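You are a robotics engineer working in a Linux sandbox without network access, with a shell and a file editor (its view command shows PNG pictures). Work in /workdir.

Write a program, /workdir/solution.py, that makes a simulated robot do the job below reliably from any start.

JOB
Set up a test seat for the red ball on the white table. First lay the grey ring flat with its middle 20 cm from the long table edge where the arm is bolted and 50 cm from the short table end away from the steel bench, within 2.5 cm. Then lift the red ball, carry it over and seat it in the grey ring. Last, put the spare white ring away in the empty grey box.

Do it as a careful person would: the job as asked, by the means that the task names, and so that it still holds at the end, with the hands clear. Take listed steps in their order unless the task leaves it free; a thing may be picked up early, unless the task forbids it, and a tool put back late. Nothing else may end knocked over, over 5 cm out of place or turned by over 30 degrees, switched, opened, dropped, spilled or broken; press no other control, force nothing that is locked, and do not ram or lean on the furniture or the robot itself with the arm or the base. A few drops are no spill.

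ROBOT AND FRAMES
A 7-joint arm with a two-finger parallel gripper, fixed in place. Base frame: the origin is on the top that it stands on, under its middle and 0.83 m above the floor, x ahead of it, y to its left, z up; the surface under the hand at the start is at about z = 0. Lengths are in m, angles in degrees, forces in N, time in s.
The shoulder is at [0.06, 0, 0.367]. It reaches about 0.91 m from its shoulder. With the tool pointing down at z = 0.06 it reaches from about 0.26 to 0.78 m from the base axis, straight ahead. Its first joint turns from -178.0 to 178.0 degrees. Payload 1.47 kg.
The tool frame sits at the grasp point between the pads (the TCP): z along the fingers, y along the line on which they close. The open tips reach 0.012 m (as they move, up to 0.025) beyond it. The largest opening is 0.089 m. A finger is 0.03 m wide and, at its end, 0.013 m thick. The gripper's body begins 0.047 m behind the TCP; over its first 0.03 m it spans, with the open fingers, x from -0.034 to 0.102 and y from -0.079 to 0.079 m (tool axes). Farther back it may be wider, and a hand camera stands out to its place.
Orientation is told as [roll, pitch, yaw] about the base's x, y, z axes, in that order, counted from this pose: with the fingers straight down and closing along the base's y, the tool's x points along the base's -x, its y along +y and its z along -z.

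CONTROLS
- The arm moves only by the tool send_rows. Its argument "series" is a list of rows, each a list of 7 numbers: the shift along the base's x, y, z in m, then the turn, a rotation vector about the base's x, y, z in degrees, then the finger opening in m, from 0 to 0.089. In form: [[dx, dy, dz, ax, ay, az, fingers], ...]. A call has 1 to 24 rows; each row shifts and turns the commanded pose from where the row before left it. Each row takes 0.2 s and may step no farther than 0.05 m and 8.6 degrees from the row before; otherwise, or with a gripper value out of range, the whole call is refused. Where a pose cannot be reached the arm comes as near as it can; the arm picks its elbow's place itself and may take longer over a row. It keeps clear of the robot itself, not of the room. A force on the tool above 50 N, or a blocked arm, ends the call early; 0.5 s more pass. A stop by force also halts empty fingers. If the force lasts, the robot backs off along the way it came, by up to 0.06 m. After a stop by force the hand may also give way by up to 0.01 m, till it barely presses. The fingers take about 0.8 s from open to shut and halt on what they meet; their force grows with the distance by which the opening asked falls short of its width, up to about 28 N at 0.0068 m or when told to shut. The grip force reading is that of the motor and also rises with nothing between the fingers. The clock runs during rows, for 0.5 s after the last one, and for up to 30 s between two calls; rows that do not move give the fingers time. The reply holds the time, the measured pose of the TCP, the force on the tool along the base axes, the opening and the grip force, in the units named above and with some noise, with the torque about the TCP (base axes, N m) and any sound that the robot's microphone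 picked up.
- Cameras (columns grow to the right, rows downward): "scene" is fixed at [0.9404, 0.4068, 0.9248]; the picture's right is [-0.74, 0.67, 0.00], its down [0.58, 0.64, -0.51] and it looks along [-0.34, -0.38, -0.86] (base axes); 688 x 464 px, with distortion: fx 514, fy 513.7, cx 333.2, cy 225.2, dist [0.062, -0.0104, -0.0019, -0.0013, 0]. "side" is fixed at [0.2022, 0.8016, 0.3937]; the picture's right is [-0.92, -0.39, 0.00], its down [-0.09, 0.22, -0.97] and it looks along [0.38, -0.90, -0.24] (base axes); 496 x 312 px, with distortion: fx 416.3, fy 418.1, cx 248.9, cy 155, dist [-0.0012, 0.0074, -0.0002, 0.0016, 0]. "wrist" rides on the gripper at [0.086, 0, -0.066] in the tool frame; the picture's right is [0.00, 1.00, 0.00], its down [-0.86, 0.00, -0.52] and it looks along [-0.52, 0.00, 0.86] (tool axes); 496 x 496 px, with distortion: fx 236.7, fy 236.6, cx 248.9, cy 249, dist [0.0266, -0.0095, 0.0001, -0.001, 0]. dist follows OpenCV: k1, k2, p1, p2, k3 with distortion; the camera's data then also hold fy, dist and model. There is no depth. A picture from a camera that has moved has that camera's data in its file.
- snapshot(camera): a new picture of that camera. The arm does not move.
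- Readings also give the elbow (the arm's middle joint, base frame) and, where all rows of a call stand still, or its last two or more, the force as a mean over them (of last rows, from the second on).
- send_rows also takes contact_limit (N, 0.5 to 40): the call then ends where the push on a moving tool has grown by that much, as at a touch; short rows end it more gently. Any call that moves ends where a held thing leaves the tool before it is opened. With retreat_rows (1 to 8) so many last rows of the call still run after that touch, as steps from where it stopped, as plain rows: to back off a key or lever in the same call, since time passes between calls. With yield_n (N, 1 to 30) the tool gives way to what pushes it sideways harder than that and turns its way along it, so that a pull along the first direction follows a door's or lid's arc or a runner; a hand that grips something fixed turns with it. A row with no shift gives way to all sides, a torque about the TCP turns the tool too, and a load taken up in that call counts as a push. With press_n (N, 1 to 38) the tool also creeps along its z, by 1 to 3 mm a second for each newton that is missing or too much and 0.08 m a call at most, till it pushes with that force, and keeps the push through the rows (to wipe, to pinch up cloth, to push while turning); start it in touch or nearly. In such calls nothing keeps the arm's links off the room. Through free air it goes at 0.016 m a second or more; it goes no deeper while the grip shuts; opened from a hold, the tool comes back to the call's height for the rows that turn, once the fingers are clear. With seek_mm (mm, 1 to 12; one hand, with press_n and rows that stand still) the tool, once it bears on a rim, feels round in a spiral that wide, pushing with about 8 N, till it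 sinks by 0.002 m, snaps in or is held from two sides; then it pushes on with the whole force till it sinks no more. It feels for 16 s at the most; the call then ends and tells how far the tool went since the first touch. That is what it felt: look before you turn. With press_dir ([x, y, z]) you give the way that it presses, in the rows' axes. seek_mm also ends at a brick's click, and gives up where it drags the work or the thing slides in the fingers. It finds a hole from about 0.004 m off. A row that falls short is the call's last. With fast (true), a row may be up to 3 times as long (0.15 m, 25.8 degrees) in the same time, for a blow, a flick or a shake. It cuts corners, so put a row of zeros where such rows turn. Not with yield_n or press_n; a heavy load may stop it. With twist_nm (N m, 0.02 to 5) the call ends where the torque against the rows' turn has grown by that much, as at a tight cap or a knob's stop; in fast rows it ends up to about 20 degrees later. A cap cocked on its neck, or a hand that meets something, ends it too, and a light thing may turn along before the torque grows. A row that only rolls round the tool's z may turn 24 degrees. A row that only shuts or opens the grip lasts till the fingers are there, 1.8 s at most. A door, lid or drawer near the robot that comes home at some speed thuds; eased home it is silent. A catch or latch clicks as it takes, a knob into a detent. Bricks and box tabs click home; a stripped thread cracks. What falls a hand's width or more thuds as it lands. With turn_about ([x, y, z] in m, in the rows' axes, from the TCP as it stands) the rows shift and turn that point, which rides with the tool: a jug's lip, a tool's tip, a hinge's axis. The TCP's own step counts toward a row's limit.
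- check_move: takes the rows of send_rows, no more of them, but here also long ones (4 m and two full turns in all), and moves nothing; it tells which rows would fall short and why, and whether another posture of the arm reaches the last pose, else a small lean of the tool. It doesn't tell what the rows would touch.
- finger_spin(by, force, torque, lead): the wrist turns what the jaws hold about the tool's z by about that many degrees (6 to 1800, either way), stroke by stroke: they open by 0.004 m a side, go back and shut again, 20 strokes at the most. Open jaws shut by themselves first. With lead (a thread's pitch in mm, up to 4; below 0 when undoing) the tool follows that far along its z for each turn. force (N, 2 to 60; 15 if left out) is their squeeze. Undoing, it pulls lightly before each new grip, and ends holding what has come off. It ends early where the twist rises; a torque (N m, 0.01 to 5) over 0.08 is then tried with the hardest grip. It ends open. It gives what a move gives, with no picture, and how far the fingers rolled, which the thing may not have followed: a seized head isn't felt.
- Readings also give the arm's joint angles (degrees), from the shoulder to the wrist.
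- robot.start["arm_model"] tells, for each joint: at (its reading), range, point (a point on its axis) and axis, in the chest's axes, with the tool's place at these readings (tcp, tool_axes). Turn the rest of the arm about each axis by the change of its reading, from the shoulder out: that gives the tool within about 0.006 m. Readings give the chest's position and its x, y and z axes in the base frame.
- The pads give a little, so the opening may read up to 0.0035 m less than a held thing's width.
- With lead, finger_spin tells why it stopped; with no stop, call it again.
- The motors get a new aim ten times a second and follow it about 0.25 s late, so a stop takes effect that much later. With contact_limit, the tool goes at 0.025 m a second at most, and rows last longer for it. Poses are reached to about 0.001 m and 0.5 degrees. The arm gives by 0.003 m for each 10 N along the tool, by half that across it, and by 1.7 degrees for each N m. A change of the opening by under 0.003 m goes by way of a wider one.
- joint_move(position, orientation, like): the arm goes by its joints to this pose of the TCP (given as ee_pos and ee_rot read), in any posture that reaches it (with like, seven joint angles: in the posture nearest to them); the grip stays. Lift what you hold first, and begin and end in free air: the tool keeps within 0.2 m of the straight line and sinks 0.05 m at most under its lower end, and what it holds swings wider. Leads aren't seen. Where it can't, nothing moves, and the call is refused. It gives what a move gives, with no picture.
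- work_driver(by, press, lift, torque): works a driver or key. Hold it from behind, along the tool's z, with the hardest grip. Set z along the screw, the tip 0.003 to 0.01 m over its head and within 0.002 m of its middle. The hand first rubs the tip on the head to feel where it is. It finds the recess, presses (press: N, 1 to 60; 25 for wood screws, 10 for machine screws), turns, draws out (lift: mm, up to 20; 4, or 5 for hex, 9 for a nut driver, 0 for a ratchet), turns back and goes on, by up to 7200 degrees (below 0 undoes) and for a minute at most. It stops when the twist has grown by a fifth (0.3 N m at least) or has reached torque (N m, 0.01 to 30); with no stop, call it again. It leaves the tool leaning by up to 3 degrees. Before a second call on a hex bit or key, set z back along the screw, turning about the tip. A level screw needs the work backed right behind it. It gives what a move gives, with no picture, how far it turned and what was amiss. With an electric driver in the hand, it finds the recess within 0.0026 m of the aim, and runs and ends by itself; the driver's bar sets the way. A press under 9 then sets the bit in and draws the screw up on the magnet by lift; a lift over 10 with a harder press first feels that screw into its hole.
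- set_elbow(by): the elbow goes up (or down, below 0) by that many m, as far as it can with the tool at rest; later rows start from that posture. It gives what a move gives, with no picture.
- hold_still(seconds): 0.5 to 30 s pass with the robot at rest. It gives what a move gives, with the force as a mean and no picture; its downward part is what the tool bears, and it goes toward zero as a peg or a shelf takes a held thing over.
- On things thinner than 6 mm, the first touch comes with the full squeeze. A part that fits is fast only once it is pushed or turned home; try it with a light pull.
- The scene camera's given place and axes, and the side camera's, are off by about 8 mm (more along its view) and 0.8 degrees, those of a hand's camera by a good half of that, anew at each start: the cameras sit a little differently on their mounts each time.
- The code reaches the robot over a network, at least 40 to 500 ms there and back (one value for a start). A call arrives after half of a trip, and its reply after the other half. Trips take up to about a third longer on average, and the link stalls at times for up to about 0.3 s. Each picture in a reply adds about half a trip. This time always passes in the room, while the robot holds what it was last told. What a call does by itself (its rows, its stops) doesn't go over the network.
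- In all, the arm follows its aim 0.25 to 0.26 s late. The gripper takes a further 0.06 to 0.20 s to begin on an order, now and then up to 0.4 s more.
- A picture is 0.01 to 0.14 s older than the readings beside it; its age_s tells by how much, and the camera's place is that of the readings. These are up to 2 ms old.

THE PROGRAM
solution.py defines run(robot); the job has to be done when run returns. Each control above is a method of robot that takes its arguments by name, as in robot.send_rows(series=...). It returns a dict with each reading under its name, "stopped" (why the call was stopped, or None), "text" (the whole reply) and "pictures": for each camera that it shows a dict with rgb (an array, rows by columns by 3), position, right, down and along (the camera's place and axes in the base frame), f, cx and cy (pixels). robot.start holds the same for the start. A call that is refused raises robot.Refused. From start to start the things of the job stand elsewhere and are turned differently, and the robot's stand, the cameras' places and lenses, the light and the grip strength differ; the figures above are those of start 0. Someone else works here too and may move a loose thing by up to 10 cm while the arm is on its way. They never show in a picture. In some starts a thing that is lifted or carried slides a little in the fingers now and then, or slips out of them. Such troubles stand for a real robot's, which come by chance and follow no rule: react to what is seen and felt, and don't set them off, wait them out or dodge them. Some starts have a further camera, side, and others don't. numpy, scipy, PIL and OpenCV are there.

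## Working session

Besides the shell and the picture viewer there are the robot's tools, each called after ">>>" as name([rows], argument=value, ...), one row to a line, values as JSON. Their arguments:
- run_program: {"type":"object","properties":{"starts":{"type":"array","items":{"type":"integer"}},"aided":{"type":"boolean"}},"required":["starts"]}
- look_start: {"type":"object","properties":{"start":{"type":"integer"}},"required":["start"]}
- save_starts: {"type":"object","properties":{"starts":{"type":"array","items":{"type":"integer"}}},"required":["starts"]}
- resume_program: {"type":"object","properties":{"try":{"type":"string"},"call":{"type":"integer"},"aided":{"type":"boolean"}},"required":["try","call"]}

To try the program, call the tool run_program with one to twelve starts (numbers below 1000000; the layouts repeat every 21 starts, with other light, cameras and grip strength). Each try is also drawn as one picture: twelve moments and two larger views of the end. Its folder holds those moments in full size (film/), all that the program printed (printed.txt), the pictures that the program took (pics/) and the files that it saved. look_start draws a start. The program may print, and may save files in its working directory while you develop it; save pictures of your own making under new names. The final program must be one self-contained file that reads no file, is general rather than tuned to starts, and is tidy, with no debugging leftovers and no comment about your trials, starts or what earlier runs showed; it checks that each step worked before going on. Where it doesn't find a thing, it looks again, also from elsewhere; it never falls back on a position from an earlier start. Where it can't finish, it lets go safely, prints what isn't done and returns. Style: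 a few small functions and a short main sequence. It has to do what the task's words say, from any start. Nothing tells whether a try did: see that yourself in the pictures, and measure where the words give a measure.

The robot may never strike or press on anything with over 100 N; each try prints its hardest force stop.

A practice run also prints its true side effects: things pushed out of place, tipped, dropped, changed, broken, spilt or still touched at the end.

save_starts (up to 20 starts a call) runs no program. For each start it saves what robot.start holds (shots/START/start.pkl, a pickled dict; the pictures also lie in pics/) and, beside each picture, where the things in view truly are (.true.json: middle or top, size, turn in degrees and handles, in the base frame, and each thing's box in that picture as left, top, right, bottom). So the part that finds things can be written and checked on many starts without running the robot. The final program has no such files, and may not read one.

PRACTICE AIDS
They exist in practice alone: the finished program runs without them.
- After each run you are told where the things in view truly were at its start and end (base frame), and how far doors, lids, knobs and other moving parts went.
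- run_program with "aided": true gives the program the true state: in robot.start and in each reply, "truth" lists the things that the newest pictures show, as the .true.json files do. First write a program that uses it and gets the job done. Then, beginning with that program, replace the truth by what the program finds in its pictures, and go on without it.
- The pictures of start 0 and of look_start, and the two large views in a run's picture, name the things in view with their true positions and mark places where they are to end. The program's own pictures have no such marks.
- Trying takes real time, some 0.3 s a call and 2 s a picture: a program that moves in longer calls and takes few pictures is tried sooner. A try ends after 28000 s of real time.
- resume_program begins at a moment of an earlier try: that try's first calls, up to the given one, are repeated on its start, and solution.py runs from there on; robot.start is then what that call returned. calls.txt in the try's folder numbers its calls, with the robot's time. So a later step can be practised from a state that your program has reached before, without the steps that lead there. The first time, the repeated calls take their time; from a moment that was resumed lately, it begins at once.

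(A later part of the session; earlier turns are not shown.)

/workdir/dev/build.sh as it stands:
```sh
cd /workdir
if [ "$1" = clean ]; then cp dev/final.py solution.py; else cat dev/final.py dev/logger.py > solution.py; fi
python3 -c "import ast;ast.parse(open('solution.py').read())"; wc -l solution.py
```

```bash
cd /workdir && sed -n 400,820p dev/final.py
```

```text
    foot = edge.mean(0) - (edge.mean(0) @ along) * along
    end = best_line(points, outward, along, 0.6, 1.6)
    return Table(foot, np.array([along, -foot / norm(foot), UP]), np.median(end @ along) if len(end) > 30 else np.inf)


def find_clutter(views, table):
    """Points low over the table that some view shows before a colour other than red, and none before bare table."""
    points = table.point(lattice([(0, table.end), (0, 0.5), (0.008, 0.072)], 0.008))
    coloured, plain = np.zeros((2, len(points)), bool)
    for view in views:
        rgb = view.colours(points)
        counts = view.shows(points) & table.covers(view.on_level(points, 0.0)) & (rgb.max(-1) > 0.2 * view.white)
        red, green, blue = rgb.T
        coloured |= counts & (saturation(rgb) > 0.35) & ((red < blue) | (red - green < green - blue))
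        plain |= counts & view.like_table(rgb)
    return points[coloured & ~plain]


# ---------------------------------------------------------------- what is known

class Scene:
    """The table and the things on it, as the wrist camera has last shown them."""

    def __init__(self, arm):
        self.arm, self.mount, self.things, self.missed = arm, np.zeros(6), {}, []
        self.table = self.goal = self.clutter = None

    def view(self):
        return View(self.arm.robot.snapshot(camera="wrist")["pictures"]["wrist"], self.mount)

    def view_from(self, table, viewpoint):
        *measures, yaw, tilt = viewpoint
        yaw += np.degrees(np.arctan2(table.frame[0, 1], table.frame[0, 0]))
        self.arm.grip(OPEN)
        self.arm.travel(pose_for(CAMERA, table.point(measures), yaw, tilt))
        return self.view()

    def survey(self):
        """Find the table's edge from high up, then measure the table and its clutter from nearer by."""
        views, table = [], None
        for yaw in (0, 45, -45):
            self.arm.unwind(pose_for(CAMERA, 0.49 * heading(yaw) + 0.52 * UP, yaw, 31))
            views.append(self.view())
            if table := find_table(views):
                break
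        for count, viewpoint in enumerate(VIEWPOINTS if table else [], 1):
            views.append(self.view_from(table, viewpoint))
            if count >= 4:
                self.mount = calibrate(views)
                table = find_table(views) or table
                if np.isfinite(table.end):
                    break
        else:
            raise Trouble("the table's edges were not found")
        self.table, self.goal = table, table.point([table.end - FROM_END, FROM_EDGE, RING_H / 2])
        self.clutter = find_clutter(views, table)

    def sightings(self, view, least_free=0.55):
        """The rings and the ball in a view. A ball over the grey ring's last place is taken to hide that ring."""
        found = find_rings(view) | find_ball(view, least_free)
        if BALL in found and GREY in self.things:
            seated = view.on_level(found[BALL], SEATED_Z)
            if all(distance(seated, ring) < RING_R for ring in (self.things[GREY], found.get(GREY, seated))):
                found |= {BALL: seated, GREY: self.things[GREY]}
        return {name: place for name, place in found.items() if self.table.covers(place)}

    def review(self):
        """Look the table over till every thing has been seen, trusting the steepest sight of each."""
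        slants = {}
        for count, viewpoint in enumerate(VIEWPOINTS, 1):
            view = self.view_from(self.table, viewpoint)
            found = self.sightings(view) | ({} if BOX in slants else find_box(view, self.table))
            for name, place in found.items():
                slant = distance(place, view.origin) / view.origin[2]
                if slant < slants.get(name, 0.9):
                    slants[name], self.things[name] = slant, place
            if count >= 2 and len(slants) == 4:
                break

    def recheck(self, name, expected):
        """Look from where the hand is for one thing, and tell whether it was seen near the expected place."""
        view = self.view()
        found = find_box(view, self.table) if name == BOX else self.sightings(view, least_free=0.2)
        seen = name in found and distance(found[name], expected) < 0.15
        if seen:
            self.things[name] = found[name]
        return seen

    def place_of(self, name):
        if name not in self.things:
            raise Trouble(f"the {name} was not found")
        return self.things[name]

    def near(self, name, place, within):
        return name in self.things and place is not None and distance(self.things[name], place) < within

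    def box_frame(self):
        turn = self.place_of(BOX)[3]
        return self.things[BOX][:3] * [1, 1, 0], np.array([heading(turn), heading(turn + 90), UP])

    def obstacles(self, place, target=None):
        """Points on all that stands round a place, but for the thing to be gripped and the ring under a ball."""
        parts = [faces(STAND, 0.008), self.clutter]
        if BOX in self.things:
            middle, frame = self.box_frame()
            parts.append(middle + faces([*zip(-BOX_HALF, BOX_HALF), (0, BOX_H)], 0.005, count=2) @ frame)
        for name, radius in RADIUS.items():
            if name in self.things and name != target and not (target == BALL and self.near(name, place, RING_R)):
                parts += [circle(self.things[name] + UP * height, radius)
                          for height in ((0, 0.01, 0.018) if name == BALL else (RING_H / 2,))]
        points = np.vstack(parts)
        return points[distance(points, place) < 0.25]

    def free_place(self):
        """The nearest bare spot of the table that is out of the job's way."""
        spots = self.table.point(lattice([(0.35, 0.7), (0.07, 0.25), (0, 0)], 0.02))
        for spot in sorted(spots, key=lambda spot: distance(spot, self.arm.pose())):
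            if distance(np.vstack([self.obstacles(spot), circle(self.goal, RING_R)]), spot).min() > 0.06:
                return spot
        raise Trouble("there is no free spot on the table")

    def ring_laid(self):
        return self.near(GREY, self.goal, 0.015)

    def ball_seated(self):
        return self.near(BALL, self.things.get(GREY), 0.009)

    def ring_stowed(self):
        if WHITE not in self.things or BOX not in self.things:
            return False
        middle, frame = self.box_frame()
        return np.all(np.abs(frame[:2] @ (self.things[WHITE] - middle)) < BOX_HALF)


# ---------------------------------------------------------------- choosing poses

def tip_reach(opening):
    """How far the fingertips stand out beyond the tool's origin."""
    return np.sqrt(0.055 ** 2 - (opening / 2 - 0.009) ** 2) - 0.0297


def grip_point(name, tilt, aside):
    """Where a thing's middle is to be in the tool frame, so that the tips just clear what it lies on.

    A ring goes toward the lower corner of tilted pads; `aside` moves it along them, to keep them off a wall.
    """
    sin, cos = np.sin(np.radians(tilt)), np.cos(np.radians(tilt))
    x, below = (aside, 0.013) if name == BALL else (aside - 0.01 * np.clip(tilt / 20, -1, 1), 0.003)
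    return np.array([x, 0, tip_reach(2 * RADIUS[name]) - (below - 0.0135 * abs(sin) - x * sin) / cos])


def hand_blocks(name, hold):
    """The low and high corners of blocks, in the half y > 0 of the tool frame, that hand and load sweep through."""
    radius = RADIUS[name]
    side = radius + 0.007 if hold else READY / 2
    blocks = [(-0.016, 0.016, radius, side + 0.013, tip_reach(2 * radius)), (-0.015, 0.015, 0, side + 0.022, -0.012),
              (-0.012, 0.012, 0, side + 0.034, -0.03), (-0.008, 0.008, 0, 0.086, -0.043),
              (-0.027, 0.027, 0, 0.05, -0.045), (-0.037, 0.037, 0, 0.05, -0.08),
              (-0.057, 0, 0, 0.02, -0.079), (0, 0.112, 0, 0.014, -0.059)]
    if hold:
        depth = radius if name == BALL else RING_H / 2 + radius * abs(np.sin(np.radians(hold.tilt)))
        blocks.append((hold.point[0] - radius, hold.point[0] + radius, 0, radius, hold.point[2] + depth))
    back, front, inner, outer, tip = np.transpose(blocks)
    return np.c_[back, inner, 0 * tip - 0.3], np.c_[front, outer, tip]


def clearance(obstacles, pose, blocks):
    local = (obstacles - pose[:3]) @ axes(*pose[3:])
    local[:, 1] = np.abs(local[:, 1])
    return min(norm(local - local.clip(low, high), axis=1).min(initial=1.0) for low, high in zip(*blocks))


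def stretch(pose):
    """How far the arm has to span from the shoulder to the wrist."""
    along = axes(*pose[3:])[:, 2]
    way = SHOULDER - pose[:3] + 0.247 * along
    return np.hypot(norm(np.cross(way, along)) - 0.076, way @ along)


def choose_pose(scene, name, options):
    """Of the options (cost, pose), the cheapest that the arm reaches with ease and with room round the hand."""
    arm, ranked = scene.arm, []
    obstacles, blocks = scene.obstacles(options[len(options) // 2][1][:3], name), hand_blocks(name, arm.hold)
    for cost, pose in sorted(options, key=lambda option: option[0]):
        if sum(total < cost for total, _ in ranked) >= SHORT_LIST:
            break
        span = min(stretch(pose), stretch(lifted(pose)))
        if span > 0.15 and stretch(pose) < 0.642 and (room := clearance(obstacles, pose, blocks)) > 0.001:
            failures = sum(norm((pose - stop) / [0.15, 0.15, 0.15, 25, 12]) < 1 for stop in arm.stopped_at)
            ranked.append((cost + 2 * max(0.022 / room - 1, 0) + 30 * max(0.22 - span, 0) + 3 * failures, pose))
    for _, pose in sorted(ranked, key=lambda option: option[0])[:SHORT_LIST]:
        if arm.reaches(lifted(pose), pose):
            return pose
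    raise Trouble(f"there is no clear way for the hand with the {name}")


def plan_grip(scene, name):
    place = scene.place_of(name)
    usual = itertools.product(range(-35, 56, 5), range(-165, 166, 15), [0.0])
    by_a_wall = itertools.product(range(0, 21, 5), range(-60, 61, 5), [0.006])
    return choose_pose(scene, name, [
        (abs(tilt) / 10 + abs(turn) / 90 + 600 * aside,
         pose_for(grip_point(name, tilt, aside), place, bearing(place) + turn, tilt))
        for tilt, turn, aside in (*usual, *by_a_wall)])


def plan_put(scene, place):
    """A pose that brings the held thing's middle to a place: a ring level, the ball from straight above."""
    hold = scene.arm.hold
    level = 0 if hold.name == BALL else hold.tilt
    return choose_pose(scene, hold.name, [
        (abs(lean) / 2 + abs(turn) / 90, pose_for(hold.point, place, bearing(place) + turn, level + lean))
        for lean, turn in itertools.product(range(-15, 16, 5), range(-105, 106, 15))])


def plan_stow(scene):
    """A pose with the held ring on the floor of the box, or as near to it as the arm reaches."""
    hold, (middle, frame) = scene.arm.hold, scene.box_frame()
    places = middle + lattice([(-0.03, 0.03), (-0.06, 0.06), (0.008, 0.058)], 0.01) @ frame + BOX_FLOOR * UP
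    return choose_pose(scene, hold.name, [
        (abs(tilt - hold.tilt) / 30 + 400 * place[2] + 10 * distance(place, middle),
         pose_for(hold.point, place, bearing(place), tilt))
        for place, tilt in itertools.product(places, range(5, 46, 5))])


# ---------------------------------------------------------------- handling

def close_in(scene, name, plan):
    """Come down toward the pose planned for a thing, and plan anew whenever it is seen to have moved."""
    arm = scene.arm
    for _ in range(8):
        place, pose = scene.place_of(name), plan()
        arm.move(lifted(pose))
        scene.recheck(name, place)
        if scene.near(name, place, 0.007):
            look_closely(scene, name, pose)
        if scene.near(name, place, 0.007):
            return pose + np.r_[(scene.things[name] - place)[:2], 0, 0, 0]
        arm.rise()
    raise Trouble(f"the {name} keeps moving")


def look_closely(scene, name, pose):
    """Look for a thing from over its pose. If a review has found it again where it was missed, it is only hidden."""
    for height in (LIFT / 2, LIFT):
        scene.arm.move(lifted(pose, height), contact_limit=4)
        if scene.recheck(name, scene.things[name]):
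            return
    if not any(scene.near(name, place, 0.004) for place in scene.missed):
        scene.missed.append(scene.things.pop(name))
        raise Trouble(f"the {name} is not to be seen where it was")


def face_box(scene):
    """Carry the load to the box and only there tilt the camera toward it, till the box is seen to stand still."""
    for _ in range(6):
        rim = scene.place_of(BOX)[:3]
        pose = pose_for(CAMERA, rim - 0.14 * heading(bearing(rim)) + 0.18 * UP, bearing(rim), 45)
        scene.arm.move(np.r_[pose[:4], 10])
        scene.arm.move(pose)
        if not scene.recheck(BOX, rim):
            raise Trouble(f"the {BOX} is not where it was")
        if scene.near(BOX, rim, 0.01):
            return
    raise Trouble(f"the {BOX} keeps moving")


def pick(scene, name):
    arm = scene.arm
    arm.grip(READY)
    pose = close_in(scene, name, lambda: plan_grip(scene, name))
    arm.move(pose, contact_limit=4)
    arm.grip(0.0)
    point = (scene.things.pop(name) - pose[:3]) @ axes(*pose[3:])
    if abs(arm.state["width"] - 2 * RADIUS[name]) > 0.005:
        arm.grip(READY)
        raise Trouble(f"the fingers did not close on the {name}")
    arm.hold = Hold(name, point, pose[4])
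    arm.move(lifted(pose))


def set_down(scene, pose, slack=0.008):
    """Lower the held thing till it touches, which may be later if it has slid, let go and see where it lies."""
    arm, hold = scene.arm, scene.arm.hold
    arm.move(lifted(pose, 0.025), contact_limit=4)
    arm.move(backed(pose, -slack), touch_ends=True, contact_limit=2)
    arm.let_go()
    arm.move(lifted(pose))
    scene.recheck(hold.name, pose[:3])


def lay(scene, spot):
    """Set the held thing on a spot of the table, if that is still free."""
    name = scene.arm.hold.name
    pose = plan_put(scene, np.r_[spot[:2], BALL_R if name == BALL else RING_H / 2])
    scene.arm.move(lifted(pose))
    for other, place in scene.sightings(scene.view()).items():
        if other != name and distance(place, spot) < 0.048:
            scene.things[other] = place
            raise Trouble(f"the {other} is in the way")
    set_down(scene, pose)


def clear_hand(scene):
    """Back away from the table, and set down whatever is still in the fingers."""
    scene.arm.rise()
    if scene.arm.hold:
        lay(scene, scene.free_place())


def give_up_hold(scene):
    """Leave the hand empty and raised, if need be by lowering its load right where it is."""
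    arm = scene.arm
    with contextlib.suppress(Trouble, arm.robot.Refused):
        clear_hand(scene)
    if arm.hold:
        with contextlib.suppress(Trouble, arm.robot.Refused):
            arm.move(arm.pose() * [1, 1, 0, 1, 1], contact_limit=3)
    if arm.hold:
        arm.let_go()
    with contextlib.suppress(Trouble, arm.robot.Refused):
        arm.rise()


# ---------------------------------------------------------------- the job

def lay_ring(scene):
    for name in (BALL, WHITE):
        if scene.near(name, scene.goal, 0.055) or scene.near(name, scene.place_of(GREY), RING_R):
            pick(scene, name)
            lay(scene, scene.free_place())
    pick(scene, GREY)
    lay(scene, scene.goal)


def seat_ball(scene):
    def plan_seat():
        if not scene.ring_laid():
            raise Trouble(f"the {GREY} has left its place")
        return plan_put(scene, np.r_[scene.things[GREY][:2], SEATED_Z])

    pick(scene, BALL)
    set_down(scene, close_in(scene, GREY, plan_seat))


def stow_ring(scene):
    scene.place_of(BOX)
    pick(scene, WHITE)
    face_box(scene)
    pose = plan_stow(scene)
    scene.arm.move(lifted(pose))
    set_down(scene, pose, slack=0.0)


STEPS = [(lay_ring, Scene.ring_laid, "the grey ring does not lie at its place"),
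         (seat_ball, Scene.ball_seated, "the red ball is not seated in the grey ring"),
         (stow_ring, Scene.ring_stowed, "the white ring is not in the grey box")]


def run(robot):
    scene = Scene(Arm(robot))
    for _ in range(ROUNDS):
        try:
            clear_hand(scene)
            if scene.table is None:
                scene.survey()
            scene.review()
            steps_left = [step for step, done, _ in STEPS if not done(scene)]
            if not steps_left:
                print("All three steps are done and checked.")
                return
            steps_left[0](scene)
        except (Trouble, robot.Refused) as trouble:
            print(f"Looking again, because {trouble}.")
    give_up_hold(scene)
    print("Not done:", "; ".join(fault for _, done, fault in STEPS if not done(scene)) or "the last check")
```

```bash
cd /workdir && ls runs/020_start18 runs/020_start18/film; cat runs/020_start18/printed.txt; grep -E "^(CHOOSE|RECHECK|PRINT|REVIEW)" runs/020_start11/log.txt | cut -c1-220; cat dev/logger.py
```

```text
runs/020_start18:
calls.txt
film
film.png
log.txt
pics
printed.txt
solution.py

runs/020_start18/film:
00_0s.png
01_26s.png
02_52s.png
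03_84s.png
04_108s.png
05_141s.png
06_182s.png
07_229s.png
08_290s.png
09_363s.png
10_456s.png
11_545s.png
Looking again, because the white ring slipped out of the fingers.
INJECT white ring dropped at [ 0.784 -0.077  0.132 -6.129 45.1  ] held at tilt 0.0
Looking again, because the white ring was not found.
Looking again, because the white ring was not found.
Looking again, because the white ring was not found.
Looking again, because the white ring was not found.
Looking again, because the white ring was not found.
Looking again, because the white ring was not found.
Looking again, because the white ring was not found.
Looking again, because the white ring was not found.
Looking again, because the white ring was not found.
Looking again, because the white ring was not found.
Not done: the white ring is not in the grey box
REVIEW {'white ring': array([ 0.4858, -0.3837,  0.004 ]), 'grey ring': array([ 0.383 , -0.4329,  0.004 ]), 'grey box': array([ 0.5402, -0.6803,  0.06  , 87.    ]), 'red ball': array([ 0.2547, -0.1628,  0.019 ])} cpu 3.8
CHOOSE_POSE white ring [  0.4858  -0.3837   0.025  -42.0204   0.    ] stretch 0.506 room 0.046 cpu 0.1
RECHECK white ring True [ 0.4865 -0.3843  0.004 ] cpu 0.3
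RECHECK white ring True [ 0.5041 -0.4303  0.004 ] cpu 0.2
CHOOSE_POSE white ring [  0.5041  -0.4303   0.025  -44.0978   0.    ] stretch 0.551 room 0.060 cpu 0.1
RECHECK white ring True [ 0.5161 -0.4639  0.004 ] cpu 0.3
CHOOSE_POSE white ring [  0.5161  -0.4639   0.025  -45.4888   0.    ] stretch 0.582 room 0.064 cpu 0.1
RECHECK white ring True [ 0.5161 -0.464   0.004 ] cpu 0.3
RECHECK white ring True [ 0.5158 -0.464   0.004 ] cpu 0.2
RECHECK grey box True [ 0.5387 -0.6801  0.06   87.    ] cpu 1.2
PRINT INJECT white ring dropped at [  0.452  -0.555   0.134 -54.842  45.2  ] held at tilt 0.0
REVIEW {'grey ring': array([ 0.3829, -0.4332,  0.004 ]), 'grey box': array([ 0.5404, -0.6813,  0.06  , 87.    ]), 'red ball': array([ 0.255 , -0.1628,  0.019 ]), 'white ring': array([ 0.5593, -0.5912,  0.004 ])} cpu 3.7
CHOOSE_POSE white ring [  0.5604  -0.5775   0.0258 -94.8185  55.    ] stretch 0.609 room 0.005 cpu 0.5
RECHECK white ring True [ 0.5592 -0.5911  0.004 ] cpu 0.3
RECHECK white ring True [ 0.5589 -0.591   0.004 ] cpu 0.3
PRINT Looking again, because the arm fell short.
REVIEW {'grey ring': array([ 0.3824, -0.4321,  0.004 ]), 'grey box': array([ 0.54  , -0.6812,  0.06  , 87.    ]), 'red ball': array([ 0.2549, -0.1627,  0.019 ]), 'white ring': array([ 0.559, -0.591,  0.004])} cpu 3.6
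CHOOSE_POSE white ring [  0.5602  -0.5774   0.0258 -94.8246  55.    ] stretch 0.609 room 0.005 cpu 0.5
RECHECK white ring True [ 0.5594 -0.5908  0.004 ] cpu 0.3
RECHECK white ring True [ 0.5588 -0.5911  0.004 ] cpu 0.2
RECHECK grey box True [ 0.5383 -0.6807  0.06   88.    ] cpu 1.2
PRINT INJECT white ring dropped at [  0.468  -0.58    0.13  -54.741  44.7  ] held at tilt 55.0
REVIEW {'grey ring': array([ 0.3831, -0.4327,  0.004 ]), 'grey box': array([ 0.5401, -0.6811,  0.06  , 87.    ]), 'red ball': array([ 0.2551, -0.1628,  0.019 ]), 'white ring': array([ 0.4536, -0.5262,  0.004 ])} cpu 3.7
CHOOSE_POSE white ring [  0.4536  -0.5262   0.025  -53.2056   0.    ] stretch 0.589 room 0.024 cpu 0.3
RECHECK white ring True [ 0.4537 -0.5271  0.004 ] cpu 0.3
RECHECK white ring True [ 0.4539 -0.5274  0.004 ] cpu 0.2
RECHECK grey box True [ 0.5383 -0.6809  0.06   88.    ] cpu 1.2
CHOOSE_POSE white ring [  0.5224  -0.6719   0.0502 -55.4658  30.    ] stretch 0.642 room 0.011 cpu 4.2
RECHECK white ring True [ 0.5372 -0.6878  0.004 ] cpu 0.3
REVIEW {'grey ring': array([ 0.383 , -0.4327,  0.004 ]), 'grey box': array([ 0.5402, -0.681 ,  0.06  , 87.    ]), 'red ball': array([ 0.2549, -0.1627,  0.019 ]), 'white ring': array([ 0.5366, -0.6882,  0.004 ])} cpu 4.0
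PRINT All three steps are done and checked.


# ======== development logger
import time as _time, traceback as _tb, builtins as _b
np.set_printoptions(suppress=True, linewidth=200, precision=4)
_LOG = open("log.txt", "w")
def _log(*a): _b.print(*a, file=_LOG, flush=True)
def print(*a): _log("PRINT", *a); _b.print(*a)
def _wrap(owner, name, tell):
    f = getattr(owner, name) if owner else globals()[name]
    def g(*a, **k):
        t = _time.process_time(); r = None
        try:
            r = f(*a, **k); return r
        finally:
            _log(name.upper(), tell(r, *a, **k), f"cpu {_time.process_time() - t:.1f}")
    setattr(owner, name, g) if owner else globals().__setitem__(name, g)
_wrap(Arm, "move", lambda r, s, goal, *a, **k: f"t{s.state['clock']} {goal.round(3)} err {((s.pose() - goal) * [1e3, 1e3, 1e3, 1, 1]).round(1)} {k} {str(s.state['stopped'])[:50]} F{s.state['force']} w{s.state['width']} J{np.round(s.state['joint angles']).astype(int)} {[l for l in s.state['text'].splitlines() if 'hear' in l]}")
_wrap(Arm, "unwind", lambda r, s, goal: f"t{s.state['clock']} J{np.round(s.state['joint angles']).astype(int)} err {((s.pose() - goal) * [1e3, 1e3, 1e3, 1, 1]).round(1)}")
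_wrap(Arm, "grip", lambda r, s, w: f"{w} w{s.state['width']} f{s.state['gripper_force']}")
_wrap(Scene, "survey", lambda r, s: f"mount {s.mount} goal {s.goal} table {s.table and (s.table.foot, s.table.frame[0], s.table.end)}")
_wrap(Scene, "review", lambda r, s: f"{s.things}")
_wrap(Scene, "recheck", lambda r, s, n, e: f"{n} {r} {s.things.get(n)}")
_wrap(None, "find_rings", lambda r, v: r)
_wrap(None, "choose_pose", lambda r, s, n, o: f"{n} {r} " + (f"stretch {stretch(r):.3f} room {clearance(s.obstacles(r[:3], n), r, hand_blocks(n, s.arm.hold)):.3f}" if r is not None else ""))
```

View /workdir/runs/020_start18/film.png

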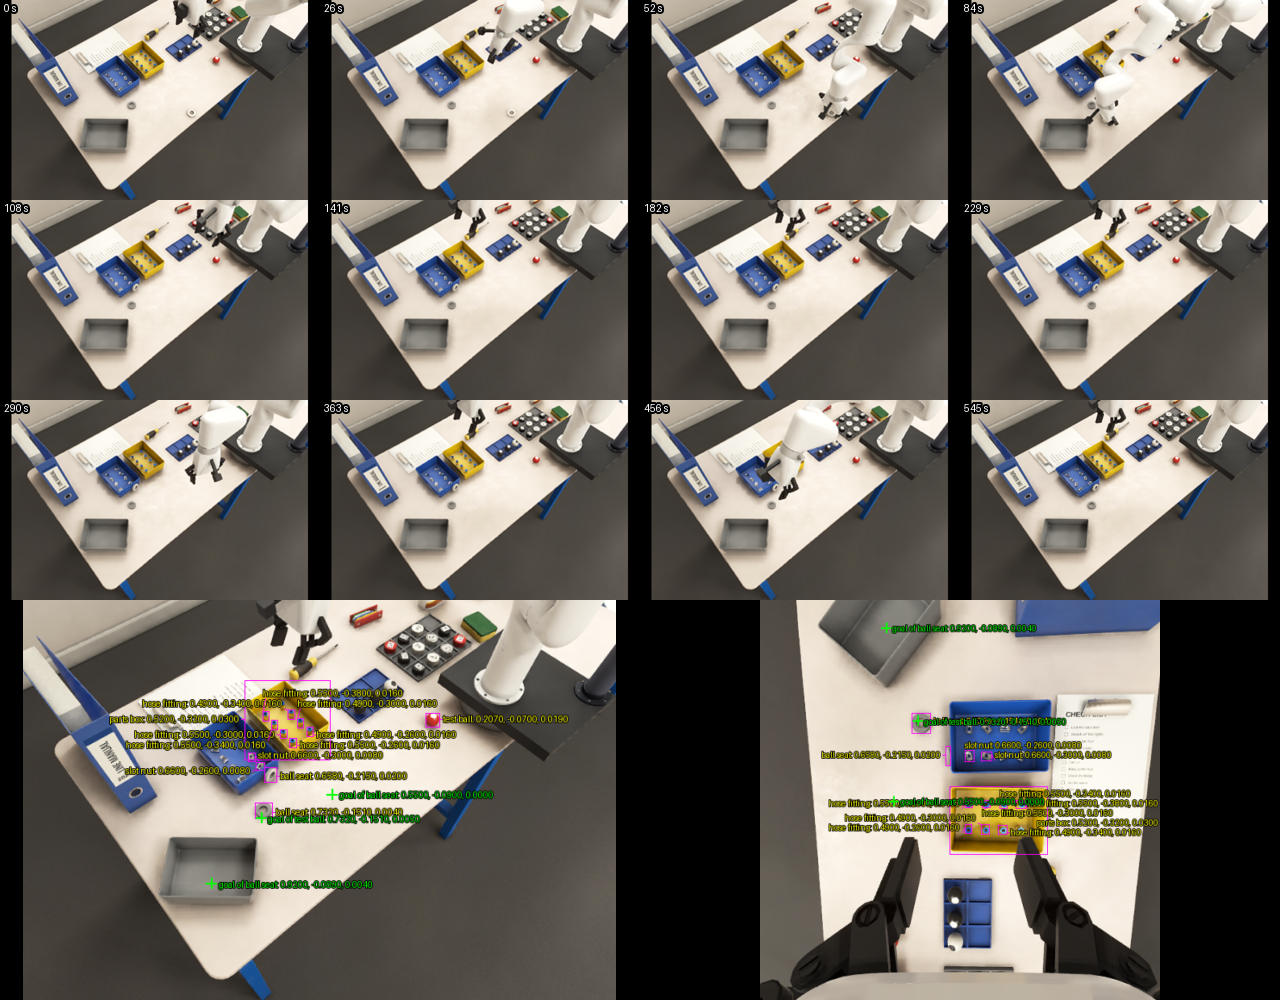

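```bash
cd /workdir && ls runs/020_start18/pics | head -60; grep -n "MOVE\|PRINT\|GRIP" runs/020_start11/log.txt | sed -n 1,80p | cut -c1-250 | grep -n -B6 -A3 "fell short"
```

```text
000_scene.json
000_scene.png
000_side.json
000_side.png
000_wrist.json
000_wrist.png
002_wrist.json
002_wrist.png
005_wrist.json
005_wrist.png
007_wrist.json
007_wrist.png
011_wrist.json
011_wrist.png
017_wrist.json
017_wrist.png
020_wrist.json
020_wrist.png
023_wrist.json
023_wrist.png
028_wrist.json
028_wrist.png
030_wrist.json
030_wrist.png
039_wrist.json
039_wrist.png
042_wrist.json
042_wrist.png
047_wrist.json
047_wrist.png
049_wrist.json
049_wrist.png
057_wrist.json
057_wrist.png
065_wrist.json
065_wrist.png
068_wrist.json
068_wrist.png
070_wrist.json
070_wrist.png
074_wrist.json
074_wrist.png
077_wrist.json
077_wrist.png
079_wrist.json
079_wrist.png
082_wrist.json
082_wrist.png
084_wrist.json
084_wrist.png
089_wrist.json
089_wrist.png
092_wrist.json
092_wrist.png
094_wrist.json
094_wrist.png
098_wrist.json
098_wrist.png
100_wrist.json
100_wrist.png
30-58:GRIP 0.089 w0.0885 f0.0 cpu 0.0
31-59:MOVE t91.9 [  0.28   -0.274   0.329 -44.892  20.   ] err [-0.9  0.1  3.1  0.3 -0.2] {} None F[-0.4, 0.2, 0.3] w0.0885 J[-56 -39   4 156   8  43 -13] [] cpu 0.0
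32-62:GRIP 0.062 w0.0617 f0.1 cpu 0.0
33-64:MOVE t99.6 [  0.571  -0.449   0.116 -94.818  55.   ] err [-1.4  1.3 -1.4 -0.1  0. ] {} None F[-0.1, -0.1, -0.4] w0.0617 J[-168  -71  124   96  -10   19   95] [] cpu 0.0
34-67:MOVE t104.2 [  0.566  -0.513   0.071 -94.818  55.   ] err [ 0.5 -1.4 -0.5 -0.   0. ] {'contact_limit': 4} None F[0.1, -0.6, 0.0] w0.0617 J[-176  -88  120   82   17   18   76] [] cpu 0.0
35-70:MOVE t107.1 [  0.56   -0.577   0.026 -94.818  55.   ] err [ 3.1 34.8 22.9 -0.1  0.1] {'contact_limit': 4} None F[0.0, 0.8, -0.4] w0.0617 J[-175 -115   91   69   73   36   52] [] cpu 0.0
36:71:PRINT Looking again, because the arm fell short.
37-72:MOVE t109.5 [  0.571  -0.448   0.115 -94.954  55.1  ] err [ 0.5  0.4  1.7  0.2 -0.1] {} None F[-0.1, 0.5, -0.3] w0.0617 J[-156 -101  102   91   61   33   51] [] cpu 0.0
38-73:GRIP 0.089 w0.0884 f0.0 cpu 0.0
39-74:MOVE t113.9 [  0.541  -0.534   0.319 -44.892  31.   ] err [  3.3   5.4 -12.5  -2.9   1.5] {} None F[0.0, 0.0, -0.8] w0.0884 J[-176  -72   90   87   92   64  -40] [] cpu 0.0
```

```bash
cd /workdir && sh dev/build.sh && tail -5 solution.py | cut -c1-120
```

```text
800 solution.py
_wrap(Scene, "survey", lambda r, s: f"mount {s.mount} goal {s.goal} table {s.table and (s.table.foot, s.table.frame[0], 
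_wrap(Scene, "review", lambda r, s: f"{s.things}")
_wrap(Scene, "recheck", lambda r, s, n, e: f"{n} {r} {s.things.get(n)}")
_wrap(None, "find_rings", lambda r, v: r)
_wrap(None, "choose_pose", lambda r, s, n, o: f"{n} {r} " + (f"stretch {stretch(r):.3f} room {clearance(s.obstacles(r[:3
```

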